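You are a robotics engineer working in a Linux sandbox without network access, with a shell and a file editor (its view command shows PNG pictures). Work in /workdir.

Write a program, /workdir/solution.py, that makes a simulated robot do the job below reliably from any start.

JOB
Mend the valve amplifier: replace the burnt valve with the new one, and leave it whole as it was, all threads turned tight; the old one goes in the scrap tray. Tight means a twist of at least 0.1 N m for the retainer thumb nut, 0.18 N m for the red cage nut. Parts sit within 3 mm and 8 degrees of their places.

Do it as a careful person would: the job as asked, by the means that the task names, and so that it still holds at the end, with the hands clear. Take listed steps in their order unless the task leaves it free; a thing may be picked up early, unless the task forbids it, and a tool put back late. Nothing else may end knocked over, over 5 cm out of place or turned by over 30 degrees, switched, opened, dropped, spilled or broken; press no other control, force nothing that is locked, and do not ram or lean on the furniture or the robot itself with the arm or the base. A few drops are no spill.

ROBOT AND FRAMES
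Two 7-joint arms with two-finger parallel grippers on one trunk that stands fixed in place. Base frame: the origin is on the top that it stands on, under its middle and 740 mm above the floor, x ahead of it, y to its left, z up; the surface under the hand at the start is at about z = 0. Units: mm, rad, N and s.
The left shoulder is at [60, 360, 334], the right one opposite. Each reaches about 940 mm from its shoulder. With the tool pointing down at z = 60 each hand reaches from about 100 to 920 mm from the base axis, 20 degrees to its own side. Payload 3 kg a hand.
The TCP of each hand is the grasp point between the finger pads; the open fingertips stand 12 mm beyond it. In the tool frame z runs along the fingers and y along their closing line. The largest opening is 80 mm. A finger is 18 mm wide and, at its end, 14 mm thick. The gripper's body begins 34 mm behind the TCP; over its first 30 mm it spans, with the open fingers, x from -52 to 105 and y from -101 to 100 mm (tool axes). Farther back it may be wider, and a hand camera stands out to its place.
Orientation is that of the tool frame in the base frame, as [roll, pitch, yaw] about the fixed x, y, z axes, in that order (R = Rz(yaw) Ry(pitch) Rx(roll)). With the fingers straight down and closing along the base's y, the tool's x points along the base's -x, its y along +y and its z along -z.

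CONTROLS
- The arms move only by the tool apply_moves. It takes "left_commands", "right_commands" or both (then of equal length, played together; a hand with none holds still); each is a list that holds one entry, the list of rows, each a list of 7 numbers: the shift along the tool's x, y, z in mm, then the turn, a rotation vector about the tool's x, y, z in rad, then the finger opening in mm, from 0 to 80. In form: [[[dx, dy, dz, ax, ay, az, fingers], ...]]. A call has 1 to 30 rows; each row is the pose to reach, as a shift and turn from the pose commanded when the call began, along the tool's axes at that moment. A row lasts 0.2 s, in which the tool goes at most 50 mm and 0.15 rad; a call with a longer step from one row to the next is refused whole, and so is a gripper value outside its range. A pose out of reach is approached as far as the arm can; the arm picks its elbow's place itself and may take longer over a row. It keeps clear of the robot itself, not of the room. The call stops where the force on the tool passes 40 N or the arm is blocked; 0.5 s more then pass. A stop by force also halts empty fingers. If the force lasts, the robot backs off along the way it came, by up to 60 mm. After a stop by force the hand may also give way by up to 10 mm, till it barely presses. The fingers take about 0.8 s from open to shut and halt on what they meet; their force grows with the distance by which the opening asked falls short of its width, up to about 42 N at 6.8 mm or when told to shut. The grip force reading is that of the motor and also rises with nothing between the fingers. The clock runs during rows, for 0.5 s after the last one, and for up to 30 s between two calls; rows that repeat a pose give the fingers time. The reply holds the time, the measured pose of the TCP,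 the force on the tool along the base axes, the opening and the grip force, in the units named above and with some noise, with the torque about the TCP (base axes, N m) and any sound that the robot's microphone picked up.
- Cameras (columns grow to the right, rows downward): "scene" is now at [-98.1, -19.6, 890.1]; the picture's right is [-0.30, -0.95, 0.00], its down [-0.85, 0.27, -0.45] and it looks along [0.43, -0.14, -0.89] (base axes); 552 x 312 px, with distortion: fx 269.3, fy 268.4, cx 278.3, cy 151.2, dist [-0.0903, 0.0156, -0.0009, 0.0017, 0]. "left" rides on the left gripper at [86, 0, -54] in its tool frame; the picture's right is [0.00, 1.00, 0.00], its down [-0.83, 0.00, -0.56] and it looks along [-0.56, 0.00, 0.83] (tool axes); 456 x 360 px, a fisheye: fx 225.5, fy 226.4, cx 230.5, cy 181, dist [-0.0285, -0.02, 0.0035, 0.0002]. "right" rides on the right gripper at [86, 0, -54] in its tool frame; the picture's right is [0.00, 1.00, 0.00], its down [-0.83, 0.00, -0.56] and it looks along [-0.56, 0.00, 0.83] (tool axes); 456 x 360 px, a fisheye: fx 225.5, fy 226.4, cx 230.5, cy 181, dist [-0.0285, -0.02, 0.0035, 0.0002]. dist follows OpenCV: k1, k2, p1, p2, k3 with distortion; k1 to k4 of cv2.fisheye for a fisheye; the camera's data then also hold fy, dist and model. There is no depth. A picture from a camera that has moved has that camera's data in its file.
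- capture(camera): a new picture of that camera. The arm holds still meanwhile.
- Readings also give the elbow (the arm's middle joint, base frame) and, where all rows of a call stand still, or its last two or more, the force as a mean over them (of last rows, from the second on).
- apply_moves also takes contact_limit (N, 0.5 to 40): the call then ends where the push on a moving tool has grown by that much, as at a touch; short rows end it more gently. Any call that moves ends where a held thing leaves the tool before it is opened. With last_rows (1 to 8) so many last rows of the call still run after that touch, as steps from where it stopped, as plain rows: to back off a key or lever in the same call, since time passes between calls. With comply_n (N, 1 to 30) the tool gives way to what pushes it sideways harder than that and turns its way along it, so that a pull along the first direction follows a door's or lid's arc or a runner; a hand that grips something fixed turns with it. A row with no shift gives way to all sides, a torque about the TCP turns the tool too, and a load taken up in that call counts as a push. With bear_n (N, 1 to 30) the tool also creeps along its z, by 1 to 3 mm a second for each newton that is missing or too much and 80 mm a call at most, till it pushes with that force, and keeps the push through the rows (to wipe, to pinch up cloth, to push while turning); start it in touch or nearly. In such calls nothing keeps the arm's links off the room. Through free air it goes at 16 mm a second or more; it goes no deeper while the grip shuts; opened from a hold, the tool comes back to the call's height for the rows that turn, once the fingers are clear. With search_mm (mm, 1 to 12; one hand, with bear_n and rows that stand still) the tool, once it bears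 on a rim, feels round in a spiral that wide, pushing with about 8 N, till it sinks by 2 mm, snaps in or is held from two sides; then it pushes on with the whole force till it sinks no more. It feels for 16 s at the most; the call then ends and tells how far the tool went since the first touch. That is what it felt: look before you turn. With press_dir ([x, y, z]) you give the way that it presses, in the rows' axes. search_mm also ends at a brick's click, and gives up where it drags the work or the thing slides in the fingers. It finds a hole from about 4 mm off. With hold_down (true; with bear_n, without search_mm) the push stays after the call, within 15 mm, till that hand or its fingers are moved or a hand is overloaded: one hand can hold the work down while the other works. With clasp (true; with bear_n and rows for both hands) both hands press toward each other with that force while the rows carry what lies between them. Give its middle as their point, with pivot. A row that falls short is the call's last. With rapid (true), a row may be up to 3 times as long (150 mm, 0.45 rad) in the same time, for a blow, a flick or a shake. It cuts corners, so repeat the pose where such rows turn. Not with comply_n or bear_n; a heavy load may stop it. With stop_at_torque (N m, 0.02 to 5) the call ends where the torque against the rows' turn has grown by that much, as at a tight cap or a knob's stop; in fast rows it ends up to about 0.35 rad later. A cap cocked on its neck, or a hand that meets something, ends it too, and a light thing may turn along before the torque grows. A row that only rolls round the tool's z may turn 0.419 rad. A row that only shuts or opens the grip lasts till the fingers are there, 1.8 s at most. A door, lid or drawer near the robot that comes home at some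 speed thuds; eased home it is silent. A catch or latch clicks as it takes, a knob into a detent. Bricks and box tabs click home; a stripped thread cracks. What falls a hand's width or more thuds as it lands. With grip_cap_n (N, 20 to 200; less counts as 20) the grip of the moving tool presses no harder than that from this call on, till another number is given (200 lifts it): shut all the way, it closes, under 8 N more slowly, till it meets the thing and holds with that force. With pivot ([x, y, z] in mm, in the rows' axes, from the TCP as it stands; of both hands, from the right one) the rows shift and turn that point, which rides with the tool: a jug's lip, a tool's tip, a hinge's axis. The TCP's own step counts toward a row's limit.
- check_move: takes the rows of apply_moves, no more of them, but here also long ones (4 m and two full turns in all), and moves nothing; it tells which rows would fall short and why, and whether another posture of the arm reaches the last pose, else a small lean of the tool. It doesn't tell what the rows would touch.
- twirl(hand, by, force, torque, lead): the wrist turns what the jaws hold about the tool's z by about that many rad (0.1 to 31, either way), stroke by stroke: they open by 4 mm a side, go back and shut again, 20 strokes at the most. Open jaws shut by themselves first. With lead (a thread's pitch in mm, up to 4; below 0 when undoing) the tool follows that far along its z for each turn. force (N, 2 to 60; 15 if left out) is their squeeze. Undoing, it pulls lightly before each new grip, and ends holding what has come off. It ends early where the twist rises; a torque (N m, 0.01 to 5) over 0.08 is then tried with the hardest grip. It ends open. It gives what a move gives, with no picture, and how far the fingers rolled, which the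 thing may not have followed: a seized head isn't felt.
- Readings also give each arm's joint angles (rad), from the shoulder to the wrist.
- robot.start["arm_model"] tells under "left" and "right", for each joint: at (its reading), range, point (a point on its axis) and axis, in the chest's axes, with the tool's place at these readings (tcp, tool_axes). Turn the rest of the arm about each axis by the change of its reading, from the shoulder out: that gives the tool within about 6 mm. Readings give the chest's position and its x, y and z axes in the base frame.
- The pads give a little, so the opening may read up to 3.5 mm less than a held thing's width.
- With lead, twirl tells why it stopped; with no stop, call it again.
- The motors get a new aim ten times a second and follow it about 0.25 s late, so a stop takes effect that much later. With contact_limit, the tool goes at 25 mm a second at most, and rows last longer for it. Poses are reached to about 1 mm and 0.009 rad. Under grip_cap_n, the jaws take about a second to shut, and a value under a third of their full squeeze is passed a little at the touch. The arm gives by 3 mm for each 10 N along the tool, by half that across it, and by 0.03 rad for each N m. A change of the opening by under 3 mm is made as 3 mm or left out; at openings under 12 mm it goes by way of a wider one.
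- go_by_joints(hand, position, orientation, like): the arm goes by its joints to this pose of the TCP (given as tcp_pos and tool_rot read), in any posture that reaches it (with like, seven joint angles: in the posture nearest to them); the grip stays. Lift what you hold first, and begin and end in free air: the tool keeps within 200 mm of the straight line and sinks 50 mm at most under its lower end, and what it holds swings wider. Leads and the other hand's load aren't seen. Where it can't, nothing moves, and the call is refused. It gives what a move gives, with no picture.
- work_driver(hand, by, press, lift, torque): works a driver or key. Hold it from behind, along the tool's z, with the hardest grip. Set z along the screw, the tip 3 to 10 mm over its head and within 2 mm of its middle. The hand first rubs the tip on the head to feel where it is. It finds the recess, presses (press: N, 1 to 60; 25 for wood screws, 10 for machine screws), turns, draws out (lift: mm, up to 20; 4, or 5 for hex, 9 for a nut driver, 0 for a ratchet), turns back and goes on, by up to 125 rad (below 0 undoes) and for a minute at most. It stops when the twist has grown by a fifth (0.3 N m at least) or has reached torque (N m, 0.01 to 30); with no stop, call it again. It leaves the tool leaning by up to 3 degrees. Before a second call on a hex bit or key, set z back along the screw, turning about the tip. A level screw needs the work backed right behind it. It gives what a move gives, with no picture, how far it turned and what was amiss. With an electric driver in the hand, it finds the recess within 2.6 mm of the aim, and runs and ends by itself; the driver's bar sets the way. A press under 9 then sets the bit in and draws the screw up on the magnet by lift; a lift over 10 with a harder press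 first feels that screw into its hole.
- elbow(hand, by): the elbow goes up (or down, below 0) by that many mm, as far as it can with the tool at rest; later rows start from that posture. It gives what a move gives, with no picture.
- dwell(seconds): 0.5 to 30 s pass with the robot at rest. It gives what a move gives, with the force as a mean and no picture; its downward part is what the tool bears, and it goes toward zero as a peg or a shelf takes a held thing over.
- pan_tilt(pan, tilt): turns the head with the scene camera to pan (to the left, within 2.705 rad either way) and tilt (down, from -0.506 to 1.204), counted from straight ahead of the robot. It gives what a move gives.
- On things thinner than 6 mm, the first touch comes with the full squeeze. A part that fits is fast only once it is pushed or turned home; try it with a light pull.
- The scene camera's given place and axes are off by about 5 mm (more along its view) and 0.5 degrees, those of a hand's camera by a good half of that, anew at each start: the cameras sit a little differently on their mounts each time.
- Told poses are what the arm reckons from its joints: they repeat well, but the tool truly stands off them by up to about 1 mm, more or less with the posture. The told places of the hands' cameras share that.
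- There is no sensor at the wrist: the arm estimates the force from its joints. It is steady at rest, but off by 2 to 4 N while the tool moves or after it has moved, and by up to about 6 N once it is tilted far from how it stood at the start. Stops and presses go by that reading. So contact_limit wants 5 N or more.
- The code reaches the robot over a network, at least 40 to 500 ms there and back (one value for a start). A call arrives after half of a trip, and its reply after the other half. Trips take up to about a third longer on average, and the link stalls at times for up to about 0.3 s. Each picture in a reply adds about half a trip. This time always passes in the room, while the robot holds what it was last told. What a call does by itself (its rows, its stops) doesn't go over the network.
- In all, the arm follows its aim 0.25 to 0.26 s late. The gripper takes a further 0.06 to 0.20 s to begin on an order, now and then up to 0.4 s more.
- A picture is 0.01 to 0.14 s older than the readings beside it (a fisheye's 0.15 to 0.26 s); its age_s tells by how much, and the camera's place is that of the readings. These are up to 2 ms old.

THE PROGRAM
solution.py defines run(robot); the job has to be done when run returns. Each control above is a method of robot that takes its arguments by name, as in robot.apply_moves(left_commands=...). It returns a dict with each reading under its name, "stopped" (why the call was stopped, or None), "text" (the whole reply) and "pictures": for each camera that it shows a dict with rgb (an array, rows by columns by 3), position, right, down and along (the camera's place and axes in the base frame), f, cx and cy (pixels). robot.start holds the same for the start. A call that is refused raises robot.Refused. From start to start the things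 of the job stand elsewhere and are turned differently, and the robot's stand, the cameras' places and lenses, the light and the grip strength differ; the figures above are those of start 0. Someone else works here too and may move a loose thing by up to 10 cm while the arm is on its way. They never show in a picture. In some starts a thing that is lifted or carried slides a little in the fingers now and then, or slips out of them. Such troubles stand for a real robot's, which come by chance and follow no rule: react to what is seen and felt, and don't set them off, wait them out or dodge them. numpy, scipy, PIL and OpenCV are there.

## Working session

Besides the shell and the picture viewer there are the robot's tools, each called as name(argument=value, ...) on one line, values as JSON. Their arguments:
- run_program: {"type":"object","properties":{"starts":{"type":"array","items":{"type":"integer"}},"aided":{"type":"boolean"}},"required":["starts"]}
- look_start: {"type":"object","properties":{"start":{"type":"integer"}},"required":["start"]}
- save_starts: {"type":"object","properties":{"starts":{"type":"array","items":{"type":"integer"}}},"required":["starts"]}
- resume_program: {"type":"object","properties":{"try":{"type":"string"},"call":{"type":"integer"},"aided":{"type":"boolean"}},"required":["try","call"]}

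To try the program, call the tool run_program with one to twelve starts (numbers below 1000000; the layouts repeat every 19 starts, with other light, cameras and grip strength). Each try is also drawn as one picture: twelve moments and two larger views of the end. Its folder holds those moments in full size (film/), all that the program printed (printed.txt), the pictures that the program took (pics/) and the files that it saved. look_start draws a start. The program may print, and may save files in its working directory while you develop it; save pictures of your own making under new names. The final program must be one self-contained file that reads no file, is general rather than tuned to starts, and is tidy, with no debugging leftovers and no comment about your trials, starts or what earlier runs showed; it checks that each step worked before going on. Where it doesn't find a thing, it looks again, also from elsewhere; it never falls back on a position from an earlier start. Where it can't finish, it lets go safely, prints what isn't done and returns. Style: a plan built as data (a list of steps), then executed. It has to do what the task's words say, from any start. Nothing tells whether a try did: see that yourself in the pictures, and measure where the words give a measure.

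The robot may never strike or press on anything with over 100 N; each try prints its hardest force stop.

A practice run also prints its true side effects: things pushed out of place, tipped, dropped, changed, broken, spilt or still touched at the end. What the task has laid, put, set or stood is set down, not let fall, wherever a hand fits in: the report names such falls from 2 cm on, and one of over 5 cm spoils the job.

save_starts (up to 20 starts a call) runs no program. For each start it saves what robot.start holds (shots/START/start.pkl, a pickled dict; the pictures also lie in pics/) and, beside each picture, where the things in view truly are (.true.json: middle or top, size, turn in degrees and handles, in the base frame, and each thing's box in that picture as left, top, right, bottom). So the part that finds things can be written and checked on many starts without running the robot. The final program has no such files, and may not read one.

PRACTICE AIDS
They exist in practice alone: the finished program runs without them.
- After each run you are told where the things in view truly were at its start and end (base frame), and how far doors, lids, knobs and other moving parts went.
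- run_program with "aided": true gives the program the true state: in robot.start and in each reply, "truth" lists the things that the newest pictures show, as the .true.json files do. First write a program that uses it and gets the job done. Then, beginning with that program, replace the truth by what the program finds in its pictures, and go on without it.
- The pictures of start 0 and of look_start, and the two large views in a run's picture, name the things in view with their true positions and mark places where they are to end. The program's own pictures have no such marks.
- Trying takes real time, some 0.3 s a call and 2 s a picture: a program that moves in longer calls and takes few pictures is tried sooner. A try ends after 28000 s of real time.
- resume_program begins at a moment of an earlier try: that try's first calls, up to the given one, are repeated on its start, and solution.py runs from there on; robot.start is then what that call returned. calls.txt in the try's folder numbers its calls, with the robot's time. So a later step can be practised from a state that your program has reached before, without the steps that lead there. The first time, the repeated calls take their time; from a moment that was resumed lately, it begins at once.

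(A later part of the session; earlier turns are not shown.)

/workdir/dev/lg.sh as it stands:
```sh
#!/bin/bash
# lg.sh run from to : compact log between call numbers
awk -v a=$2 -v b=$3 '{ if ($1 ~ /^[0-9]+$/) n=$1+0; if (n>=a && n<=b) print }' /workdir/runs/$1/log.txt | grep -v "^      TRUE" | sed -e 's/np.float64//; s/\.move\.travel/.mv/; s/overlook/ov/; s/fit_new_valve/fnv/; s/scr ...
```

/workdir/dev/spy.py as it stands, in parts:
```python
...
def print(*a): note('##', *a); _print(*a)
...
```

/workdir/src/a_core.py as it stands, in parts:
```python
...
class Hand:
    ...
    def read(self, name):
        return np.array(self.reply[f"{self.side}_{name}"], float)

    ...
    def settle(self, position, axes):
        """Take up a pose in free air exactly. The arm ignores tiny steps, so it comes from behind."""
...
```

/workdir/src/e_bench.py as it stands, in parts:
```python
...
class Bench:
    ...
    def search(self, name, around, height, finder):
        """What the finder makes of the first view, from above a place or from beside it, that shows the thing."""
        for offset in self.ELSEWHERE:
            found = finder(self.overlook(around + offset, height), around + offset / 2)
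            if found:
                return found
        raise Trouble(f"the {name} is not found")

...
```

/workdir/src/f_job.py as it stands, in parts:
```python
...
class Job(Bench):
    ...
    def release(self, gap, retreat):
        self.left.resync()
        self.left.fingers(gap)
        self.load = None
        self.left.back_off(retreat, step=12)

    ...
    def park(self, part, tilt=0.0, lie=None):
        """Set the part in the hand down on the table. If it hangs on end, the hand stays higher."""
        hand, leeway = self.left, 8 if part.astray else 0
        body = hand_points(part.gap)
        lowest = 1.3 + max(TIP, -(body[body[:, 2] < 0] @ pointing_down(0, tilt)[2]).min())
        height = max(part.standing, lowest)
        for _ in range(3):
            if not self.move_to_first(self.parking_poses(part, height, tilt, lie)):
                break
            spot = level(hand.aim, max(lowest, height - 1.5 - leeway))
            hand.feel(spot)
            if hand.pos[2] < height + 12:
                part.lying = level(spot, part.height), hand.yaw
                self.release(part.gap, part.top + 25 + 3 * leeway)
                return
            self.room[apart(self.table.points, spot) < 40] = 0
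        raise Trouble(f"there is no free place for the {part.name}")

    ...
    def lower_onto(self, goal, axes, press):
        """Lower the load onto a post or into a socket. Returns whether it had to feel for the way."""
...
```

```bash
cd /workdir && dev/lg.sh 039_start111 464 667 400 | sed 's/ q \[.*ez[0-9]*//; s/do_up\.//; s/move_to_first/mtf/; s/locate.retrieve/lr/; s/seek.examine.views_round/sev/' | grep -v " PIC \|ov.mtf\|settle" | cut -c1-200 | head -150; awk '{ if ($1 ~ /^[0-9]+$/) n=$1+0; if (n>=366 && /TRUE/) print n, $0 }' runs/039_start111/log.txt | python3 -c "
import sys,ast
last={}
for l in sys.stdin:
    n,rest=l.split(None,1); T=ast.literal_eval(rest.strip()[5:])
    for t in T:
        if t[0] in('valve retainer','retainer','nut','valve amplifier','amplifier'):
            k=t[0]+(str(t[1][0]>480) if t[0]=='nut' else '')
            if last.get(k)!=t: print(n,t); last[k]=t
"
```

```text
465 t808 start_thread.take.move L [394.6 441.0 32.7] yaw -89 F [-1.5 0.3 -2.0] Tz -0.04 w 27.9 0.0   
   > sightings ('outer thumb nut' [[393.5 445.2 13.5]])
470 t814 start_thread.take.close_on.feel L [393.6 442.8 18.4] yaw -89 F [-1.0 -2.1 -1.5] Tz -0.13 w 27.9 0.1 CL8  
471 t815 start_thread.take.close_on.grip.fingers L [393.6 442.8 18.4] yaw -89 F [-1.2 -2.1 -1.5] Tz -0.14 w 16.5 35.2 cap200  
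472 t816 start_thread.take.lift L [393.7 443.5 42.8] yaw -89 F [1.1 -0.4 -3.8] Tz -0.26 w 16.5 35.6   
474 t821 start_thread.lower_onto.move L [254.7 -35.1 189.4] yaw 30 F [-1.3 -0.4 -3.0] Tz -0.24 w 16.1 34.8   
478 t826 start_thread.lower_onto.feel L [254.0 -36.8 178.2] yaw 30 F [-1.5 -0.8 -1.9] Tz -0.13 w 16.1 34.5 CL8  
481 t831 start_thread.lower_onto.feel L [254.6 -35.9 166.4] yaw 30 F [0.2 -2.2 -1.3] Tz -0.26 w 16.1 35.1 CL8 STOP row 7 touch
482 t839 start_thread.lower_onto L [248.6 -30.1 153.8] yaw 29 tilt 1 F [-4.0 0.2 0.6] Tz -0.18 w 16.1 34.7 {'bear_n': 6 'search_mm': 4} STOP row 3 the force on the tool passed its limit at 41 N (the r
      TEXT left joints allow a turn about the tool's z of: [5.236 -1.222] | the left tool went since the first touch: [-6.0 6.2 -12.3] | stops so far: 1 the hardest at 41 N | stopped in row 3 the forc
## Mishap: the outer thumb nut does not take its thread.
484 t844 free_hands.park.mtf L [402.2 450.9 42.9] yaw -60 F [1.0 -1.7 -1.0] Tz -0.04 w 16.0 35.2   
      TEXT left joints allow a turn about the tool's z of: [3.142 -4.189] | stops so far: 1 the hardest at 41 N
485 t847 free_hands.park.feel L [402.4 451.3 17.6] yaw -60 F [1.4 -1.1 -0.7] Tz -0.23 w 16.0 34.8 CL8 STOP row 12 touch
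      TEXT left joints allow a turn about the tool's z of: [3.316 -4.189] | stops so far: 1 the hardest at 41 N | stopped in row 12 touch
486 t848 free_hands.park.release.fingers L [402.3 450.8 17.5] yaw -60 F [0.2 -2.4 -1.7] Tz -0.13 w 28.0 0.0   
487 t850 free_hands.park.release.back_off L [402.2 450.6 61.7] yaw -60 F [0.4 -0.6 -1.7] Tz -0.21 w 28.0 0.0   
   > find_loose ('outer thumb nut' 40 (0.98) [401.8 452.3 13.5] 0 'aspect' 0 'ground' 0.0)
   > find_loose ('outer thumb nut' 4 (0.96) [401.7 452.3 13.5] 2 'aspect' 0 'ground' 0.0)
   > sightings ('outer thumb nut' [[401.4 451.5 13.5]])
   > shows_collar False
   > sightings ('outer thumb nut' [[401.9 451.9 13.5]])
   > sightings ('outer thumb nut' [[401.9 451.9 13.5]])
507 t872 start_thread.take.move L [401.7 451.1 33.8] yaw -60 F [-1.2 -1.6 -1.6] Tz 0.01 w 28.0 0.1   
   > sightings ('outer thumb nut' [[400.4 453.5 13.5]])
511 t877 start_thread.take.close_on.feel L [402.1 451.9 18.1] yaw -60 F [0.9 -2.4 -0.1] Tz -0.23 w 28.0 0.0 CL8  
512 t878 start_thread.take.close_on.grip.fingers L [402.1 451.9 18.0] yaw -60 F [0.8 -2.8 -0.2] Tz -0.23 w 16.0 35.0 cap200  
513 t880 start_thread.take.lift L [401.8 451.9 42.3] yaw -60 F [-0.8 0.1 -1.1] Tz 0.02 w 16.0 35.0   
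515 t885 start_thread.lower_onto.move L [253.4 -36.4 185.6] yaw 30 F [-1.8 -1.1 -1.4] Tz -0.14 w 16.0 35.1   
519 t890 start_thread.lower_onto.feel L [254.4 -35.7 177.8] yaw 30 F [1.5 -2.2 -2.0] Tz -0.02 w 16.0 34.6 CL8  
521 t894 start_thread.lower_onto.feel L [254.4 -36.3 162.8] yaw 30 F [-1.5 -1.5 -2.6] Tz -0.14 w 16.0 34.4 CL8 STOP row 8 touch
522 t897 start_thread.lower_onto L [255.9 -37.4 160.4] yaw 30 F [-1.8 -2.9 -1.9] Tz -0.19 w 16.0 35.5 {'bear_n': 6 'search_mm': 4} STOP row 3 the force on the tool passed its limit at 40 N (the readin
523 t898 start_thread L [256.4 -37.6 160.3] yaw 30 F [-1.9 -1.0 3.5] Tz -0.25 w 16.0 35.3   
524 t900 start_thread.roll_to L [255.5 -38.7 160.1] yaw -80 F [-4.5 -7.5 1.1] Tz -0.15 w 16.0 35.0   
525 t900 start_thread.comes_up L [256.2 -36.4 162.2] yaw -80 F [1.6 -1.7 -1.9] Tz -0.22 w 16.0 34.5   
526 t901 start_thread.comes_up L [256.4 -37.3 160.3] yaw -80 F [-1.3 -0.5 3.5] Tz -0.22 w 16.0 34.7   
527 t903 start_thread.release.fingers L [256.3 -37.4 160.3] yaw -80 F [-0.7 -1.6 -3.5] Tz -0.21 w 28.0 0.0   
528 t904 start_thread.release.back_off L [256.2 -37.3 183.6] yaw -80 F [-0.4 0.1 -1.8] Tz -0.15 w 28.0 0.0   
   > sightings ('outer thumb nut' [])
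   > sightings ('outer thumb nut' [[256.7 -34.7 153.6]])
536 t915 grip_on_thread.move L [256.2 -34.7 174.1] yaw 30 F [-0.3 -1.5 -0.2] Tz -0.01 w 28.0 0.1   
539 t919 grip_on_thread.close_on.feel L [256.3 -34.7 157.8] yaw 30 F [-0.9 -1.5 -0.5] Tz -0.21 w 28.0 0.0 CL8  
540 t921 grip_on_thread.close_on.grip.fingers L [254.9 -32.2 157.3] yaw 30 tilt 1 F [-7.0 9.0 5.8] Tz -0.19 w 16.2 20.8 cap20  
541 t923 turn_nut.wind_back L [256.1 -33.6 157.3] yaw 30 F [-0.9 -1.1 -0.8] Tz -0.26 w 28.0 0.0   
542 t925 turn_nut.grip.fingers L [255.2 -31.7 156.8] yaw 30 F [-1.2 5.3 -1.5] Tz -0.23 w 16.2 20.5 cap20  
543 t928 turn_nut.roll_to L [251.6 -39.4 160.5] yaw 135 tilt 1 F [-0.5 -0.4 -1.2] Tz 0.03 w 4.5 0.1  STOP row 12 the force on the tool passed its limit at 40 N (the readings are from after the HEARD t
      TEXT left joints allow a turn about the tool's z of: [1.571 -4.712] | heard: thud thud | stops so far: 3 the hardest at 41 N | stopped in row 12 the force on the tool passed its limit at 40 N (t
## Mishap: the left hand lost what it held.
544 t929 free_hands.fingers L [251.3 -39.3 160.2] yaw 135 tilt 1 F [1.7 -1.4 -1.6] Tz -0.3 w 16.0 0.0   
545 t930 free_hands.back_off L [250.7 -38.8 190.7] yaw 135 tilt 1 F [-1.8 -2.0 -2.1] Tz -0.13 w 16.0 0.1   
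546 t932 untwist L [251.3 -38.5 400.1] yaw 135 tilt 1 F [1.2 -2.0 -1.9] Tz -0.16 w 16.0 0.0   
547 t938 untwist.swing_to L [449.9 149.5 530.0] yaw 180 F [-1.6 -2.5 -2.4] Tz -0.18 w 16.0 0.0   
      TEXT stops so far: 3 the hardest at 41 N
   > sightings ('outer thumb nut' [])
   > sightings ('outer thumb nut' [])
   > sightings ('outer thumb nut' [])
## Mishap: the outer thumb nut is not seen on its thread.
558 t952 free_hands.fingers L [324.8 -98.0 278.9] yaw 0 tilt 15 F [1.7 -1.1 -2.3] Tz -0.38 w 28.0 0.1   
559 t953 free_hands.back_off L [333.1 -98.5 308.0] yaw 0 tilt 15 F [-0.5 0.7 -1.5] Tz -0.14 w 28.0 0.0   
   > find_loose ('outer thumb nut' 40 (0.2) [250.1 -2.9 145.1] 318 'aspect' 2 'ground' 132.1)
   > find_loose ('outer thumb nut' 4 (0.15) [250.0 -3.4 145.1] 324 'aspect' 2 'ground' 132.1)
   > find_loose ('outer thumb nut' 160 (0.97) [98.6 -90.4 13.5] 5 'aspect' 0 'ground' 0.0)
   > find_loose ('outer thumb nut' 40 (0.89) [97.4 -89.8 13.5] -1 'aspect' 0 'ground' 0.0)
   > find_loose ('outer thumb nut' 4 (0.93) [97.5 -89.8 13.5] 1 'aspect' 0 'ground' 0.0)
   > sightings ('outer thumb nut' [[94.5 -90.0 13.5]])
   > shows_collar True
612 lr.set_down_anew.test.way_to.reaches CHECK left hand would fall short: row 1 2 3 4 (row 1: the arm would meet the robot's body; short by 1.0 mm and 0.105 rad; no clear posture reaches the last pos
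613 lr.set_down_anew.test.way_to.reaches CHECK left hand would fall short: row 1 2 3 4 (row 1: the arm would meet the robot's body; short by 1.0 mm and 0.105 rad; no clear posture reaches the last pos
614 lr.set_down_anew.test.way_to.reaches CHECK left hand would fall short: row 1 2 3 4 (row 1: the arm would meet the robot's body; short by 1.0 mm and 0.105 rad; no clear posture reaches the last pos
615 lr.set_down_anew.test.way_to.reaches CHECK left hand would fall short: row 1 (row 1: the arm would meet the robot's body; short by 11.0 mm and 0.0 rad; another posture of the arm reaches the last 
616 lr.set_down_anew.test.way_to.reaches CHECK left hand would fall short: row 1 (row 1: the arm would meet the robot's body; short by 11.0 mm and 0.0 rad; another posture of the arm reaches the last 
617 lr.set_down_anew.test.way_to.reaches CHECK left hand would fall short: row 1 (row 1: the arm would meet the robot's body; short by 11.0 mm and 0.0 rad; another posture of the arm reaches the last 
618 lr.set_down_anew.test.way_to.reaches CHECK left hand would fall short: row 2 (row 2: the arm would meet the robot's body; short by 45.0 mm and 0.0 rad; another posture of the arm reaches the last 
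619 lr.set_down_anew.test.way_to.reaches CHECK left hand would fall short: row 2 (row 2: the arm would meet the robot's body; short by 45.0 mm and 0.0 rad; another posture of the arm reaches the last 
620 lr.set_down_anew.test.way_to.reaches CHECK left hand would fall short: row 2 (row 2: the arm would meet the robot's body; short by 45.0 mm and 0.0 rad; another posture of the arm reaches the last 
621 lr.set_down_anew.test.way_to.reaches CHECK left hand would fall short: row 3 4 5 6 (row 3: the arm would meet the robot's body; short by 1.0 mm and 0.175 rad; no clear posture reaches the last pos
622 lr.set_down_anew.test.way_to.reaches CHECK left hand would fall short: row 3 4 5 6 (row 3: the arm would meet the robot's body; short by 1.0 mm and 0.192 rad; no clear posture reaches the last pos
623 lr.set_down_anew.test.way_to.reaches CHECK left hand would fall short: row 3 4 5 6 (row 3: the arm would meet the robot's body; short by 1.0 mm and 0.175 rad; no clear posture reaches the last pos
624 lr.set_down_anew.test.way_to.reaches CHECK left hand would fall short: row 1 (row 1: the arm would meet the robot's body; short by 11.0 mm and 0.0 rad; another posture of the arm reaches the last 
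625 lr.set_down_anew.test.way_to.reaches CHECK left hand would fall short: row 1 (row 1: the arm would meet the robot's body; short by 11.0 mm and 0.0 rad; another posture of the arm reaches the last 
626 lr.set_down_anew.test.way_to.reaches CHECK left hand would fall short: row 1 (row 1: the arm would meet the robot's body; short by 11.0 mm and 0.0 rad; another posture of the arm reaches the last 
627 lr.set_down_anew.test.way_to.reaches CHECK left hand would fall short: row 2 (row 2: the arm would meet the robot's body; short by 38.0 mm and 0.0 rad; another posture of the arm reaches the last 
628 lr.set_down_anew.test.way_to.reaches CHECK left hand would fall short: row 2 (row 2: the arm would meet the robot's body; short by 38.0 mm and 0.0 rad; another posture of the arm reaches the last 
629 lr.set_down_anew.test.way_to.reaches CHECK left hand would fall short: row 2 (row 2: the arm would meet the robot's body; short by 38.0 mm and 0.0 rad; another posture of the arm reaches the last 
630 lr.set_down_anew.test.way_to.reaches CHECK left hand would fall short: row 2 (row 2: the arm would meet the robot's body; short by 45.0 mm and 0.0 rad; another posture of the arm reaches the last 
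631 lr.set_down_anew.test.way_to.reaches CHECK left hand would fall short: row 2 (row 2: the arm would meet the robot's body; short by 45.0 mm and 0.0 rad; another posture of the arm reaches the last 
632 lr.set_down_anew.test.way_to.reaches CHECK left hand would fall short: row 2 (row 2: the arm would meet the robot's body; short by 45.0 mm and 0.0 rad; another posture of the arm reaches the last 
633 lr.set_down_anew.test.way_to.reaches CHECK left hand would fall short: row 2 3 4 (row 2: the arm would meet the robot's body; short by 3.0 mm and 0.209 rad; no clear posture reaches the last pose 
634 lr.set_down_anew.test.way_to.reaches CHECK left hand would fall short: row 2 3 4 (row 2: the arm would meet the robot's body; short by 3.0 mm and 0.209 rad; no clear posture reaches the last pose 
635 lr.set_down_anew.test.way_to.reaches CHECK left hand would fall short: row 2 3 4 (row 2: the arm would meet the robot's body; short by 3.0 mm and 0.209 rad; no clear posture reaches the last pose 
636 lr.set_down_anew.test.way_to.reaches CHECK left hand would fall short: row 5 (row 5: the arm would meet the robot's body; short by 29.0 mm and 0.0 rad; no clear posture reaches the last pose from 
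637 lr.set_down_anew.test.way_to.reaches CHECK left hand would fall short: row 5 (row 5: the arm would meet the robot's body; short by 29.0 mm and 0.0 rad; no clear posture reaches the last pose from 
638 lr.set_down_anew.test.way_to.reaches CHECK left hand would fall short: row 5 (row 5: the arm would meet the robot's body; short by 29.0 mm and 0.0 rad; no clear posture reaches the last pose from 
639 lr.set_down_anew.test.way_to.reaches CHECK left hand would fall short: row 4 5 6 (row 4: the arm would meet the robot's body; short by 2.0 mm and 0.209 rad; no clear posture reaches the last pose 
640 lr.set_down_anew.test.way_to.reaches CHECK left hand would fall short: row 4 5 6 (row 4: the arm would meet the robot's body; short by 2.0 mm and 0.227 rad; no clear posture reaches the last pose 
641 lr.set_down_anew.test.way_to.reaches CHECK left hand would fall short: row 4 5 6 (row 4: the arm would meet the robot's body; short by 2.0 mm and 0.209 rad; no clear posture reaches the last pose 
642 lr.set_down_anew.test.way_to.reaches CHECK left hand would fall short: row 3 4 5 6 7 (row 3: the arm would meet the robot's body; short by 1.0 mm and 0.192 rad; another posture of the arm reaches 
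643 lr.set_down_anew.test.way_to.reaches CHECK left hand would fall short: row 3 4 5 6 7 (row 3: the arm would meet the robot's body; short by 1.0 mm and 0.192 rad; another posture of the arm reaches 
644 lr.set_down_anew.test.way_to.reaches CHECK left hand would fall short: row 3 4 5 6 7 (row 3: the arm would meet the robot's body; short by 1.0 mm and 0.175 rad; another posture of the arm reaches 
645 lr.set_down_anew.test.way_to.reaches CHECK left hand would fall short: row 1 10 (row 1: the arm would meet the robot's body; short by 11.0 mm and 0.0 rad; no clear posture reaches the last pose fr
646 lr.set_down_anew.test.way_to.reaches CHECK left hand would fall short: row 1 10 (row 1: the arm would meet the robot's body; short by 11.0 mm and 0.0 rad; no clear posture reaches the last pose fr
647 lr.set_down_anew.test.way_to.reaches CHECK left hand would fall short: row 1 10 (row 1: the arm would meet the robot's body; short by 11.0 mm and 0.0 rad; no clear posture reaches the last pose fr
648 lr.set_down_anew.test.way_to.reaches CHECK left hand would fall short: row 1 10 11 (row 1: the arm would meet the robot's body; short by 11.0 mm and 0.0 rad; no clear posture reaches the last pose
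649 lr.set_down_anew.test.way_to.reaches CHECK left hand would fall short: row 1 10 11 (row 1: the arm would meet the robot's body; short by 11.0 mm and 0.0 rad; no clear posture reaches the last pose
650 lr.set_down_anew.test.way_to.reaches CHECK left hand would fall short: row 1 10 11 (row 1: the arm would meet the robot's body; short by 11.0 mm and 0.0 rad; no clear posture reaches the last pose
651 lr.set_down_anew.test.way_to.reaches CHECK left hand would fall short: row 2 (row 2: the arm would meet the robot's body; short by 45.0 mm and 0.0 rad; another posture of the arm reaches the last 
652 lr.set_down_anew.test.way_to.reaches CHECK left hand would fall short: row 2 (row 2: the arm would meet the robot's body; short by 45.0 mm and 0.0 rad; another posture of the arm reaches the last 
653 lr.set_down_anew.test.way_to.reaches CHECK left hand would fall short: row 2 (row 2: the arm would meet the robot's body; short by 45.0 mm and 0.0 rad; another posture of the arm reaches the last 
657 t1014 lr.set_down_anew.outer.approach.move L [106.4 -106.3 36.0] yaw -59 tilt 50 F [-1.3 0.0 -0.7] Tz -0.14 w 28.0 0.1   
   > approach (0 -1 50 0 (9.1) 60)
661 t1021 lr.set_down_anew.close_on.feel L [97.4 -89.2 17.8] yaw -59 tilt 50 F [0.8 -1.2 -0.9] Tz -0.3 w 28.0 0.1 CL8  
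662 t1022 lr.set_down_anew.close_on.grip.fingers L [97.4 -89.3 17.8] yaw -59 tilt 50 F [0.9 -1.2 -1.2] Tz -0.3 w 16.0 34.7 cap200  
663 t1024 lr.set_down_anew.lift L [97.5 -89.2 48.0] yaw -59 tilt 50 F [1.7 -1.9 -1.0] Tz -0.06 w 16.0 35.3   
665 t1027 lr.set_down_anew.park.mtf L [144.6 -32.3 165.1] yaw -63 tilt 42 F [-0.6 -4.1 -1.8] Tz -0.29 w 0.0 27.4  STOP row 7 the held thing left the tool
      TEXT left joints allow a turn about the tool's z of: [4.712 -1.92] | heard: thud | stops so far: 3 the hardest at 41 N | stopped in row 7 the held thing left the tool
## Mishap: the left hand lost what it held.
666 t1028 free_hands.fingers L [144.8 -32.0 164.8] yaw -63 tilt 42 F [-0.7 -1.4 -0.7] Tz -0.39 w 12.0 0.0   
667 t1029 free_hands.back_off L [154.9 -48.7 187.5] yaw -63 tilt 42 F [0.3 -1.4 -2.4] Tz -0.44 w 12.0 0.1   
STEP 667 do_up outer thumb nut False
368 ('retainer', [458.0, 449.0, 5.0], -91, 0)
368 ('nut', [520.0, 446.0, 7.0], -67, 0)
368 ('nut', [393.0, 445.0, 7.0], 167, 0)
368 ('amplifier', [298.0, 60.0, 87.0], -90, 0)
386 ('retainer', [254.0, -9.0, 153.0], -89, 0)
410 ('retainer', [277.0, 601.0, 5.0], -1, 0)
446 ('retainer', [253.0, -3.0, 139.0], -89, 0)
490 ('nut', [401.0, 453.0, 7.0], -172, 0)
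490 ('amplifier', [294.0, 62.0, 87.0], -92, 0)
531 ('retainer', [248.0, 1.0, 139.0], -92, 0)
531 ('nut', [256.0, -36.0, 143.0], 167, 0)
551 ('retainer', [249.0, 1.0, 139.0], -91, 0)
551 ('nut', [97.0, -89.0, 7.0], 6, 180)
551 ('amplifier', [296.0, 62.0, 87.0], -91, 0)
```

```bash
cd /workdir && for r in runs/039_*; do echo $r; grep -h "> calibrate\|> square_up" $r/log.txt | sed 's/np.float64//g' | tr '\n' ' '; echo; grep -h "search_mm\|went since" $r/log.txt | grep -v "^      TEXT" | sed 's/ q \[.*ez[0-9]*//; s/{.bear_n.*4}//' | cut -c1-170; done; dev/lg.sh 039_start111 0 30 200 | grep -v "ov.move\|move_to_first" | cut -c1-200
```

```text
runs/039_start107
   > calibrate ([0.8, 0.1, 2.3], [1.1, 1.5, 0.2], [304.1, 11.1, 178.0]) 
422 t759 put_back.lower_onto L [302.3, -52.6, 151.6] yaw -90 tilt 0 F [-0.5, -2.4, 0.2] Tz -0.1 w 34.8 39.9  STOP stopped in row 3 (left hand): it sank and bears again, o
444 t793 do_up.start_thread.lower_onto L [303.1, -83.3, 159.1] yaw 33 tilt 0 F [-1.1, 0.4, 1.6] Tz -0.04 w 16.0 41.0  STOP stopped in row 3 (left hand): it sank and bears
632 t1207 do_up.start_thread.lower_onto L [303.1, 12.6, 182.3] yaw 39 tilt 0 F [0.9, -3.4, 1.3] Tz 0.2 w 25.6 41.3  STOP stopped in row 3 (left hand): it sank and bears a
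runs/039_start108
   > calibrate ([-0.9, 1.2, -6.5], [1.6, 1.2, -0.1], [254.8, 112.0, 178.0]) 
447 t858 do_up.start_thread.lower_onto L [253.1, 15.8, 158.7] yaw 33 tilt 0 F [-2.0, -1.7, 0.2] Tz 0.11 w 15.8 44.8  STOP stopped in row 3 (left hand): it sank and bears 
676 t1384 do_up.start_thread.lower_onto L [252.4, 112.0, 181.6] yaw 42 tilt 0 F [0.3, -0.2, 2.1] Tz 0.01 w 25.9 44.7  STOP stopped in row 3 (left hand): it sank and bears
runs/039_start109
   > calibrate ([-0.2, -0.9, -5.0], [-1.0, 3.1, -1.7], [254.4, -37.9, 178.0]) 
483 t798 do_up.start_thread.lower_onto L [253.2, -133.8, 158.2] yaw 25 tilt 0 F [-0.2, 0.3, 2.2] Tz 0.18 w 16.0 36.8  STOP stopped in row 3 (left hand): it sank and bears
runs/039_start110
   > calibrate ([1.4, 1.0, -7.2], [-0.2, 2.8, 3.5], [304.6, 11.7, 178.0]) 
405 t691 do_up.start_thread.lower_onto L [302.2, -84.0, 158.9] yaw 33 tilt 0 F [-0.8, 0.2, 1.6] Tz 0.06 w 16.0 37.9  STOP stopped in row 3 (left hand): it sank and bears 
476 t860 do_up.start_thread.lower_onto L [302.4, -21.3, 158.5] yaw -34 tilt 0 F [-1.0, -2.0, 2.3] Tz 0.07 w 16.0 38.0  STOP stopped in row 3 (left hand): it sank and bear
601 t1096 do_up.start_thread.lower_onto L [303.4, 12.5, 181.5] yaw 39 tilt 0 F [-2.1, -3.6, 0.9] Tz 0.2 w 27.0 38.2  STOP stopped in row 3 (left hand): it sank and bears 
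runs/039_start111
   > calibrate ([-1.3, 2.4, -4.8], [-1.5, 7.8, -2.8], [254.7, 61.0, 178.0]) 
362 t646 fit_new_valve.plug_in.lower_onto L [254.5, -3.8, 126.4] yaw -51 tilt 1 F [1.0, -1.4, 0.5] Tz -0.14 w 28.1 34.8  STOP stopped in row 3 (left hand): it sank and be
441 t772 put_back.lower_onto L [252.8, -3.2, 154.4] yaw -89 tilt 0 F [1.0, 0.2, -0.8] Tz -0.25 w 34.9 33.9  STOP stopped in row 3 (left hand): it sank and bears again, or
482 t839 do_up.start_thread.lower_onto L [248.6, -30.1, 153.8] yaw 29 tilt 1 F [-4.0, 0.2, 0.6] Tz -0.18 w 16.1 34.7  STOP stopped in row 3 (left hand): the force on the 
522 t897 do_up.start_thread.lower_onto L [255.9, -37.4, 160.4] yaw 30 tilt 0 F [-1.8, -2.9, -1.9] Tz -0.19 w 16.0 35.5  STOP stopped in row 3 (left hand): the force on th
runs/039_start112
   > calibrate ([-2.5, 3.2, 3.8], [-3.9, 0.2, 0.9], [303.5, -88.5, 178.0]) 
407 t704 put_back.lower_onto L [303.1, -152.7, 148.8] yaw -90 tilt 0 F [0.1, -0.3, -1.8] Tz -0.17 w 35.2 44.4  STOP stopped in row 3 (left hand): it sank and bears again,
572 t1007 do_up.start_thread.lower_onto L [304.3, -122.3, 161.2] yaw -34 tilt 0 F [-1.0, 2.6, 2.8] Tz -0.21 w 15.6 43.9  STOP stopped in row 3 (left hand): it sank and be
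706 t1285 do_up.start_thread.lower_onto L [306.4, -86.0, 184.6] yaw 32 tilt 0 F [-0.3, 1.4, 2.1] Tz -0.21 w 25.3 44.0  STOP stopped in row 3 (left hand): it sank and bear
runs/039_start113
   > calibrate ([0.4, 0.5, -0.1], [1.1, 2.4, -1.2], [254.4, -37.1, 178.0]) 
461 t767 put_back.lower_onto L [253.7, -102.1, 148.1] yaw -90 tilt 0 F [-0.2, 0.0, 1.8] Tz 0.2 w 35.1 40.7  STOP stopped in row 3 (left hand): it sank and bears again, or
556 t985 do_up.start_thread.lower_onto L [253.7, -71.9, 158.8] yaw -34 tilt 0 F [0.2, -1.7, 0.2] Tz 0.16 w 16.9 40.7  STOP stopped in row 3 (left hand): it sank and bears
681 t1226 do_up.start_thread.lower_onto L [252.9, -37.7, 181.9] yaw 29 tilt 1 F [-2.4, -1.4, 7.8] Tz 0.13 w 26.8 41.3   
runs/039_start114
   > calibrate ([2.5, 1.1, 0.4], [3.8, 3.9, -2.9], [304.7, -87.6, 178.0]) 
377 t659 fit_new_valve.plug_in.lower_onto L [303.0, -153.4, 123.6] yaw -52 tilt 0 F [-2.6, 0.8, 1.0] Tz 0.03 w 27.8 43.8  STOP stopped in row 3 (left hand): it sank and b
403 t702 put_back.lower_onto L [301.8, -152.3, 148.0] yaw -90 tilt 0 F [-1.4, 1.0, 0.2] Tz 0.01 w 35.2 44.2  STOP stopped in row 3 (left hand): it sank and bears again, o
427 t739 do_up.start_thread.lower_onto L [301.4, -182.8, 158.8] yaw 28 tilt 0 F [-0.6, -0.5, -1.0] Tz -0.06 w 16.8 43.9  STOP stopped in row 3 (left hand): it sank and be
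runs/039_start115
   > calibrate ([1.8, 3.0, 3.7], [-2.6, 3.7, -0.9], [254.9, 112.0, 178.0]) 
403 t707 fit_new_valve.plug_in.lower_onto L [254.6, 46.6, 122.7] yaw -52 tilt 0 F [2.0, -0.9, 3.3] Tz 0.05 w 28.1 45.9  STOP stopped in row 3 (left hand): it sank and bea
433 t758 put_back.lower_onto L [254.1, 45.1, 148.3] yaw -90 tilt 0 F [1.8, 0.6, 1.0] Tz 0.1 w 35.1 45.2  STOP stopped in row 3 (left hand): it sank and bears again, or is
460 t798 do_up.start_thread.lower_onto L [254.5, 15.8, 159.2] yaw 34 tilt 0 F [3.4, -1.0, 0.4] Tz 0.03 w 15.9 46.1  STOP stopped in row 3 (left hand): it sank and bears a
526 t970 do_up.start_thread.lower_onto L [253.5, 78.3, 158.4] yaw -34 tilt 0 F [4.6, 0.2, 0.6] Tz 0.03 w 16.9 45.9  STOP stopped in row 3 (left hand): it sank and bears a
623 t1197 put_back.lower_onto L [254.0, 110.4, 144.4] yaw -91 tilt 0 F [5.6, 0.0, 1.4] Tz 0.35 w 53.9 45.6   
runs/039_start116
   > calibrate ([-1.5, 0.4, -2.6], [-2.3, 0.8, -2.2], [303.3, 11.9, 178.0]) 
368 t750 fit_new_valve.plug_in.lower_onto L [301.3, -51.6, 123.1] yaw -54 tilt 1 F [-3.3, 1.5, 8.3] Tz 0.01 w 27.4 43.2   
416 t842 put_back.lower_onto L [302.5, -52.3, 148.7] yaw -91 tilt 0 F [-0.5, 1.6, 1.7] Tz 0.22 w 35.0 43.1  STOP stopped in row 3 (left hand): it sank and bears again, or
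441 t893 do_up.start_thread.lower_onto L [301.0, -82.9, 158.5] yaw 33 tilt 0 F [0.6, 0.7, 1.2] Tz 0.18 w 15.8 43.3  STOP stopped in row 3 (left hand): it sank and bears a
runs/039_start117
   > calibrate ([-1.7, 3.0, -2.2], [-3.7, -1.1, 2.7], [303.7, -88.5, 178.0]) 
406 t710 fit_new_valve.plug_in.lower_onto L [304.1, -153.9, 124.7] yaw -52 tilt 0 F [-1.9, 1.7, 1.5] Tz 0.08 w 28.1 45.0  STOP stopped in row 3 (left hand): it sank and b
455 t786 do_up.start_thread.lower_onto L [305.2, -183.6, 158.7] yaw 28 tilt 0 F [-1.6, 0.5, -0.1] Tz -0.1 w 16.0 45.2  STOP stopped in row 3 (left hand): it sank and bear
623 t1164 put_back.lower_onto L [303.9, -87.8, 145.0] yaw -90 tilt 0 F [-1.9, 0.1, -2.1] Tz 0.15 w 53.8 45.0  STOP stopped in row 3 (left hand): it sank and bears again, 
652 t1225 do_up.start_thread.lower_onto L [304.7, -88.3, 182.0] yaw 32 tilt 1 F [-1.1, 0.1, 0.2] Tz -0.01 w 26.9 44.6  STOP stopped in row 3 (left hand): it sank and bear
runs/039_start118
   > calibrate ([0.1, 0.8, 2.8], [-4.3, 2.3, 1.3], [304.1, -38.2, 178.0]) 
365 t623 fit_new_valve.plug_in.lower_onto L [302.2, -103.7, 126.1] yaw -52 tilt 1 F [0.7, -0.1, 2.3] Tz 0.01 w 28.1 34.5  STOP stopped in row 3 (left hand): it sank and b
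395 t686 put_back.lower_onto L [302.4, -102.8, 152.5] yaw -91 tilt 0 F [-0.2, 2.9, 10.2] Tz 0.06 w 34.8 35.2   
533 t960 do_up.start_thread.lower_onto L [304.1, -73.0, 160.8] yaw -33 tilt 1 F [1.0, 0.6, 2.7] Tz 0.28 w 15.7 34.8  STOP stopped in row 3 (left hand): it sank and bears 
631 t1159 put_back.lower_onto L [302.1, -38.2, 145.3] yaw -91 tilt 1 F [0.9, 0.7, -1.5] Tz 0.03 w 53.9 34.9  STOP stopped in row 3 (left hand): it sank and bears again, o
1 t5 find_amplifier.travel R [299.6 -600.9 399.2] yaw 0 F [-3.2 1.5 -1.1] Tz -0.15 w 79.9 0.0 q [-0.2 -0.8 -0.4 2.5 -0.3 1.4 -0.5] ez610   
      TEXT right joints allow a turn about the tool's z of: [3.84 -3.84]
2 t6 find_amplifier.swing_to R [299.8 -600.4 399.7] yaw -0 F [-2.6 1.3 0.0] Tz -0.1 w 79.9 0.2 q [0.4 -1.2 -0.8 2.5 -0.7 1.6 -0.1] ez515   
      TEXT 
      TEXT left joints allow a turn about the tool's z of: [4.363 -1.571]
5 find_amplifier.ov PIC left [256.0 65.0 410.0]
   > sightings ('red cage nut' [[253.6 60.2 178.0]])
   > sightings ('cage' [([253.2 59.1 161.0] -90.3)])
8 find_amplifier PIC left [254.0 58.0 301.0]
11 find_amplifier PIC left [182.0 106.0 269.0]
14 find_amplifier PIC left [254.0 59.0 300.0]
17 find_amplifier PIC left [254.0 58.0 400.0]
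20 find_amplifier PIC left [340.0 49.0 270.0]
   > sightings ('red cage nut' [[253.6 60.2 178.0]])
   > sightings ('red cage nut' [[254.2 59.6 178.0]])
   > sightings ('red cage nut' [[249.1 63.5 178.0]])
   > sightings ('red cage nut' [[254.3 61.2 178.0]])
   > sightings ('red cage nut' [[255.1 61.9 178.0]])
   > sightings ('red cage nut' [[260.6 60.6 178.0]])
   > sightings ('red cage nut' [[254.4 60.2 178.0]])
   > sightings ('red cage nut' [[254.6 61.7 178.0]])
   > sightings ('red cage nut' [[255.9 60.1 178.0]])
   > sightings ('red cage nut' [[255.2 61.7 178.0]])
   > sightings ('red cage nut' [[254.6 61.4 178.0]])
   > sightings ('red cage nut' [[253.0 60.9 178.0]])
   > calibrate ([-1.3 2.4 -4.8] [-1.5 7.8 -2.8] [254.7 61.0 178.0])
   > sightings ('red cage nut' [[254.6 61.1 178.0]])
   > sightings ('cage' [([255.0 62.2 161.0] -89.6)])
STEP 20 find_amplifier True
23 look_round.ov PIC left [367.0 -190.0 461.0]
27 look_round.ov PIC left [392.0 431.0 460.0]
30 look_round.locate_tray.ov PIC left [283.0 320.0 380.0]
   > find_tray [406.1 314.8 4.0]
STEP 30 look_round True
```

```bash
cd /workdir && grep -B6 -A8 "passed its limit" runs/039_start115/log.txt | grep -v TRUE | sed 's/ q \[.*ez[0-9]*//' | cut -c1-260; cat src/b_vis.py
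```

```text
399 t695 fit_new_valve.plug_in.lower_onto.settle L [255.5, 46.6, 238.9] yaw -52 tilt 0 F [3.4, -2.7, -0.6] Tz 0.15 w 28.1 45.9   
400 t700 fit_new_valve.plug_in.lower_onto.feel L [255.6, 47.4, 145.8] yaw -52 tilt 0 F [2.6, 0.2, 0.8] Tz 0.16 w 28.1 45.8 {'contact_limit': 8}  
401 t701 fit_new_valve.plug_in.lower_onto.settle L [255.5, 47.0, 146.0] yaw -52 tilt 0 F [1.5, 0.2, -0.3] Tz 0.26 w 28.1 46.1   
402 t703 fit_new_valve.plug_in.lower_onto.feel L [256.0, 46.5, 134.3] yaw -52 tilt 0 F [1.9, -0.3, -0.3] Tz 0.1 w 28.1 46.2 {'contact_limit': 8} STOP stopped in row 8 (left hand): the force on the tool changed by as much as was asked; the commanded pose now li
403 t707 fit_new_valve.plug_in.lower_onto L [254.6, 46.6, 122.7] yaw -52 tilt 0 F [2.0, -0.9, 3.3] Tz 0.05 w 28.1 45.9 {'bear_n': 10, 'search_mm': 4} STOP stopped in row 3 (left hand): it sank and bears again, or is held from two sides; the commanded pose is n
      TEXT left joints allow a turn about the tool's z of: [3.665, -2.094] | the left tool went since the first touch: [-1.8, -0.1, -11.6] | stopped in row 3 (left hand): it sank and bears again, or is held from two sides; the commanded pose is now the measure
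404 t708 fit_new_valve.plug_in L [254.1, 47.0, 121.6] yaw -52 tilt 0 F [0.7, -0.4, 0.7] Tz 0.04 w 28.1 46.1 {'bear_n': 30} STOP stopped in row 3 (left hand): the force on the tool passed its limit at 40 N (the readings are from after the  HEARD snap
      TEXT left joints allow a turn about the tool's z of: [3.665, -2.094] | heard: snap | stops so far: 1, the hardest at 40 N | stopped in row 3 (left hand): the force on the tool passed its limit at 40 N (the readings are from after the stop); the commanded
405 t709 fit_new_valve.plug_in.release.fingers L [254.1, 47.0, 121.6] yaw -52 tilt 0 F [3.4, -0.9, 0.1] Tz 0.06 w 42.0 0.1   
      TEXT left joints allow a turn about the tool's z of: [3.665, -2.094] | stops so far: 1, the hardest at 40 N
406 t711 fit_new_valve.plug_in.release.back_off L [254.7, 46.2, 177.2] yaw -52 tilt 0 F [1.7, -1.2, -1.0] Tz 0.2 w 42.0 0.0   
408 t714 fit_new_valve.outer.skew_in_socket.move_to_first L [252.0, 45.8, 190.6] yaw 1 tilt 0 F [1.9, -0.7, 0.0] Tz -0.03 w 42.0 0.1   
409 fit_new_valve.outer.skew_in_socket PIC left [167.0, 44.0, 245.0]
   > find_mark -180
   > skew_in_socket -0.4


# ---------------------------------------------------------------- pictures

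class View:
    """A picture with its camera. The mount is a small shift and turn of the camera in its own axes."""

    def __init__(self, picture, mount=np.zeros(6)):
        self.picture = picture
        self.rgb = picture["rgb"].astype(np.float32)
        told = np.array([picture["right"], picture["down"], picture["along"]], float).T
        told = Rotation.from_matrix(told).as_matrix()
        self.eye = np.array(picture["position"], float) + told @ mount[:3]
        self.axes = told @ turn(mount[3:])
        self.focal = vec(picture["f"], picture["fy"])
        self.centre = vec(picture["cx"], picture["cy"])

    def project(self, points):
        """Pixels of points; those outside the lens's field get a pixel outside the picture."""
        seen = (np.asarray(points, float) - self.eye) @ self.axes
        k = self.picture["dist"]
        off_axis = np.hypot(seen[..., 0], seen[..., 1]) + 1e-9
        angle = np.arctan2(off_axis, seen[..., 2])
        if self.picture["model"] == "fisheye":
            bent = angle * np.polyval([k[3], k[2], k[1], k[0], 1], angle ** 2)
        else:
            bent = np.tan(angle) * np.polyval([k[4], k[1], k[0], 1], np.tan(angle) ** 2)
        pixels = seen[..., :2] * (bent / off_axis)[..., None] * self.focal + self.centre
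        return np.where((angle < 1.0)[..., None], pixels, -100.0)

    def sees(self, points):
        """Whether points lie within the picture; of a hand's camera, in the part clear of the fingers."""
        height, width = self.rgb.shape[:2]
        pixels = self.project(points)
        bottom = 0.65 * height if self.picture["model"] == "fisheye" else height
        return ((pixels > 2) & (pixels < vec(width, bottom) - 2)).all(-1)

    def sample(self, points):
        """Colours at a grid of points, black where they are out of sight."""
        pixels = self.project(points).astype(np.float32)
        return np.clip(cv2.remap(self.rgb, pixels[..., 0], pixels[..., 1], cv2.INTER_CUBIC), 0, 255)


class Chart:
    """A view laid flat on the level plane through a point: rows run along y, columns along x."""

    def __init__(self, view, middle, reach, cell):
        self.middle, self.cell, self.half = np.array(middle, float), cell, round(reach / cell)
        steps = np.arange(-self.half, self.half + 1) * cell
        self.points = self.middle + np.stack([*np.meshgrid(steps, steps), np.zeros((steps.size,) * 2)], -1)
        self.rgb = view.sample(self.points)
        self.seen = view.sees(self.points)

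    def blur(self, layer, sigma):
        """A mean over the surroundings that leaves out what is out of sight."""
        weight = self.seen.astype(np.float32)
        return blur(layer * weight, sigma / self.cell) / np.maximum(blur(weight, sigma / self.cell), 0.05)

    def point(self, column, row):
        return self.middle + vec(column - self.half, row - self.half, 0) * self.cell

    def lookup(self, layer, points):
        cells = ((points - self.middle)[..., :2] / self.cell + self.half).astype(np.float32)
        cells = cells.reshape(1, -1, 2) if cells.ndim < 3 else cells
        values = cv2.remap(layer, cells[..., 0], cells[..., 1], cv2.INTER_LINEAR, borderMode=cv2.BORDER_REPLICATE)
        return values.reshape(points.shape[:-1])


def redness(rgb):
    red, green, blue = np.moveaxis(rgb, -1, 0)
    return (red - green - 1.5 * np.abs(green - blue)) / (red + 25)


def yellowness(rgb):
    red, green, blue = np.moveaxis(rgb, -1, 0)
    return (np.minimum(red, 1.35 * green) - blue) / (red + 25)


def blur(image, sigma):
    return cv2.GaussianBlur(image, (0, 0), sigma)


def disc(radius):
    return cv2.getStructuringElement(cv2.MORPH_ELLIPSE, (2 * round(radius) + 1,) * 2)


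def edge_field(rgb, sigma):
    """Edges as doubled-angle vectors, whose length levels off at 1 for a clear edge."""
    smooth = blur(np.log(rgb + 30), sigma)
    gx, gy = (cv2.Sobel(smooth, cv2.CV_32F, *order) * sigma / 8 for order in ((1, 0), (0, 1)))
    strength = (gx * gx + gy * gy).sum(-1)
    field = np.stack([(gx * gx - gy * gy).sum(-1), (2 * gx * gy).sum(-1)], -1)
    return field / (np.sqrt(strength + 1e-9) * (np.sqrt(strength) + 0.08))[..., None]


def circle(radius, x=0.0, span=math.pi, facing=0.0, squash=1.0):
    """An outline: rows of x, y and the direction across the edge, about a millimetre apart."""
    angles = facing + np.linspace(-span, span, max(24, round(2 * span * radius)), endpoint=False)
    cos, sin = np.cos(angles), np.sin(angles)
    return np.column_stack([x + radius * squash * cos, radius * sin, np.arctan2(squash * sin, cos)])


def lengthwise(start, end, *offsets):
    return np.array([(x, sign * y, math.pi / 2) for x in np.arange(start, end + 0.1)
                     for y in offsets for sign in (-1, 1)])


def crosswise(reach, *places):
    return np.array([(x, y, 0.0) for x in places for y in np.arange(-reach, reach + 0.1)])


def slots(places, direction=0.0):
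    """Narrow slots across an outline, at both sides of its middle. A quarter turn stands for their absence."""
    return np.array([(sign * x + edge, y, direction) for x in places for sign in (-1, 1)
                     for edge in (-1.5, 1.5) for y in np.linspace(-14, 14, 6)])


def placed(outline, x, y, yaw):
    """The outline's points in the plane and the doubled-angle vectors of its edges."""
    points = np.column_stack([outline[:, :2], np.zeros(len(outline))]) @ turn(UP * yaw).T + vec(x, y, 0)
    across = 2 * (outline[:, 2] + yaw)
    return points, np.column_stack([np.cos(across), np.sin(across)])


def extent(outline):
    return np.linalg.norm(outline[:, :2], axis=1).max()


def match_outline(views, outline, around, reach, yaws, cell, cues=lambda charts: {}):
    """How well a level outline lies on the edges that the views agree on, at best, with its place and yaw.
    The function `cues` gives layers of bonuses, each with the place along the outline's x at which it counts."""
    size = extent(outline)
    charts = [Chart(view, around, reach + size + 4 * cell, cell) for view in views]
    chart, bonuses = charts[0], cues(charts)
    field = np.mean([edge_field(chart.rgb, 1.5) for chart in charts], axis=0)
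    half = math.ceil(size / cell) + 1
    best = (-np.inf, None)
    for yaw in yaws:
        points, edges = placed(outline, 0, 0, yaw)
        xs, ys = (np.round(points[:, :2] / cell).astype(int) + half).T
        stamp = np.zeros((2 * half + 1, 2 * half + 1, 2), np.float32)
        np.add.at(stamp, (ys, xs), edges / len(edges))
        scores = cv2.matchTemplate(field, stamp, cv2.TM_CCORR)
        for along, layer in bonuses.items():
            x, y, _ = np.round(along * heading(yaw) / cell).astype(int) + half
            scores += layer[y:y + len(scores), x:x + len(scores)]
        _, score, _, (column, row) = cv2.minMaxLoc(scores)
        if score > best[0]:
            best = score, vec(*chart.point(column + half, row + half)[:2], yaw * size)
    layers = cv2.split(field)

    def misfit(pose):
        points, edges = placed(outline, pose[0], pose[1], pose[2] / size)
        return -np.mean(sum(chart.lookup(layer, points) * edge for layer, edge in zip(layers, edges.T)))

    fit = minimize(misfit, best[1], method="Nelder-Mead",
                   options={"initial_simplex": best[1] + cell * np.eye(4, 3), "xatol": 0.03})
    return best[0] + misfit(best[1]) - fit.fun, level(fit.x, around[2]), fit.x[2] / size


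def peaks(chart, response, spacing, count):
    """The points of a chart's highest peaks, the highest first."""
    size = 2 * round(spacing / chart.cell) + 1
    tops = response == cv2.dilate(response, np.ones((size, size), np.uint8))
    return chart.points[tops][np.argsort(-response[tops])[:count]]


def middle_of_peak(places, response, share):
    return np.average(places, weights=np.maximum(response - share * response.max(), 1e-9))


def blobs(chart, mask):
    """The points of each connected patch of a mask, the largest first."""
    count, labels = cv2.connectedComponents(mask.astype(np.uint8))
    sizes = np.bincount(labels.ravel())
    return [chart.points[labels == label] for label in sorted(range(1, count), key=lambda n: -sizes[n])[:12]]


def fit_disc(view, guess, radius, colour):
    """The middle of a round top, from its far rim, where its colour gives way to the background."""
    middle, radii = np.array(guess, float), np.linspace(radius - 3.5, radius + 3.5, 36)
    for _ in range(4):
        angles = angle_of(middle - view.eye) + np.linspace(-1.6, 1.6, 48)
        spokes = np.column_stack([np.cos(angles), np.sin(angles), 0 * angles])
        tint = view.sample(middle + spokes[:, None] * radii[None, :, None]) @ colour
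        inside, outside = tint[:, :6].mean(1, keepdims=True), tint[:, -6:].mean(1, keepdims=True)
        share = np.clip((tint - outside) / np.maximum(inside - outside, 5), 0, 1).mean(1)
        rim = (middle + spokes * (radii[0] + 7 * share)[:, None])[:, :2]
        fit = least_squares(lambda xy: np.linalg.norm(rim - xy, axis=1) - radius, middle[:2],
                            loss="cauchy", f_scale=0.25)
        middle = level(fit.x, middle[2])
    sound = (np.abs(fit.fun) < 0.7) & (inside - outside > 12).ravel()
    return middle, sound.mean()
```

```bash
cd /workdir && cat > dev/t56.py <<'E'
import glob,re,ast,sys,numpy as np
rows=[]
for run in sorted(glob.glob('runs/039_*')):
    L=open(run+'/log.txt').read().splitlines(); out=[]
    for i,l in enumerate(L):
        if 'start_thread.lower_onto.move L' in l and not 'start_thread.lower_onto.move L' in L[i+1]:
            goal=None; fin=None; seen=None; touch=None; name=None; settle=None
            for m in L[i+1:i+40]:
                p=re.search(r' L \[(.*?)\]',m); p=p and np.array(eval(p[1]))
                if 'lower_onto.settle' in m: settle=p
                if 'lower_onto.feel' in m: touch=p
                if 'search_mm' in m and p is not None: fin=p
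                if 'start_thread.release.fingers' in m: rel=p
                if '> sightings' in m and 'nut' in m:
                    name=m.split("'")[1]; s=ast.literal_eval(m[m.index('[',m.index(name)):-1]); seen=np.array(s[0]) if s else None; break
            if seen is None: continue
            print(run[-3:],name[:5],'goal',settle[:2],'touch z',touch[2],'seen-goal',np.round(seen-settle,1)[:2],'searched' if fin is not None else '        ',np.round((fin if fin is not None else touch)-settle,1)[:2],'rel-seen',np.round(rel-seen,1)[:2])
E
python3 dev/t56.py
```

```text
107 inner goal [303.5 -22.2] touch z 158.8 seen-goal [ 0.3 -0.5]          [0.1 0.2] rel-seen [-1.3  0.8]
107 red c goal [303.2  11.6] touch z 188.6 seen-goal [-0.6  0.2] searched [-0.1  1. ] rel-seen [0.5 0.9]
108 outer goal [254.3  16. ] touch z 165.1 seen-goal [-0.1  0.7] searched [-1.2 -0.2] rel-seen [-1.1 -0.9]
108 inner goal [253.7  78.5] touch z 158.3 seen-goal [0.5 0.7]          [-0.3 -0.5] rel-seen [-1.5 -1.2]
108 red c goal [254.2 112. ] touch z 188.0 seen-goal [-0.2  1. ] searched [-1.8  0. ] rel-seen [-1.6 -1. ]
109 red c goal [254.  -37.4] touch z 182.2 seen-goal [-0.1 -0.4]          [-0.4  0. ] rel-seen [-0.3  0.4]
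110 red c goal [303.6  12.2] touch z 187.9 seen-goal [ 0.  -0.6] searched [-0.2  0.3] rel-seen [-0.2  1. ]
111 outer goal [254.7 -36.2] touch z 166.4 seen-goal [146.7 487.7] searched [-6.1  6.1] rel-seen [ -98.  -438.9]
112 outer goal [ 303.5 -185.1] touch z 160.6 seen-goal [-0.7 -0.1]          [0.1 1.2] rel-seen [0.7 1.1]
112 inner goal [ 302.8 -123.2] touch z 168.2 seen-goal [0.5 0.3] searched [1.5 0.9] rel-seen [0.3 0.6]
112 red c goal [302.8 -87.4] touch z 190.9 seen-goal [-1.2  0.5] searched [3.6 1.4] rel-seen [ 1.5 -3.1]
113 outer goal [ 254.3 -133.6] touch z 158.8 seen-goal [0.3 0.6]          [-0.8 -0.2] rel-seen [-1.  -0.7]
113 red c goal [254.5 -37.1] touch z 188.3 seen-goal [-1.2 -0.2] searched [-1.6 -0.6] rel-seen [-0.4 -0.3]
114 inner goal [ 301.1 -121.1] touch z 158.5 seen-goal [2.1 1.2]          [0.7 0.4] rel-seen [-1.8 -0.4]
114 red c goal [301.7 -87.1] touch z 182.1 seen-goal [1.1 0.6]          [0.3 0.1] rel-seen [-0.7  0.1]
115 outer goal [256.   15.9] touch z 166.3 seen-goal [ 0.2 -0.4] searched [-1.5 -0.1] rel-seen [-1.8  0.3]
115 inner goal [256.   77.7] touch z 165.6 seen-goal [-0.2 -0.2] searched [-2.5  0.6] rel-seen [-2.3  0.8]
115 red c goal [254.7 111.5] touch z 182.2 seen-goal [ 0.  -0.2]          [-0.5  0.5] rel-seen [-0.6  0.3]
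116 outer goal [302.1 -84.6] touch z 165.4 seen-goal [-1.8  1.1] searched [-1.1  1.7] rel-seen [0.7 0.7]
116 inner goal [300.  -21.1] touch z 158.9 seen-goal [ 0.3 -0.3]          [1.6 0.2] rel-seen [1.4 0.5]
116 red c goal [301.5  13.4] touch z 182.5 seen-goal [-0.1 -0.1]          [ 0.4 -0.3] rel-seen [ 0.6 -0.2]
117 outer goal [ 303.  -184.5] touch z 165.9 seen-goal [ 0.  -0.7] searched [2.2 0.9] rel-seen [2.2 1.6]
117 inner goal [ 303.1 -123. ] touch z 158.9 seen-goal [0. 0.]          [1.4 0. ] rel-seen [0.4 0.3]
117 red c goal [303.8 -89.1] touch z 187.5 seen-goal [-0.4  0.5] searched [0.9 0.8] rel-seen [1.3 0.3]
118 outer goal [ 304.2 -135. ] touch z 158.3 seen-goal [-0.5  0.3]          [-1.   1.1] rel-seen [0.1 0.6]
118 inner goal [303.3 -72.8] touch z 160.9 seen-goal [0.8 0.6] searched [ 0.8 -0.2] rel-seen [-2.8 -0.9]
118 red c goal [303.9 -38.6] touch z 183.2 seen-goal [-0.6  0.4]          [-0.5  0.5] rel-seen [-0.2 -0.5]
```

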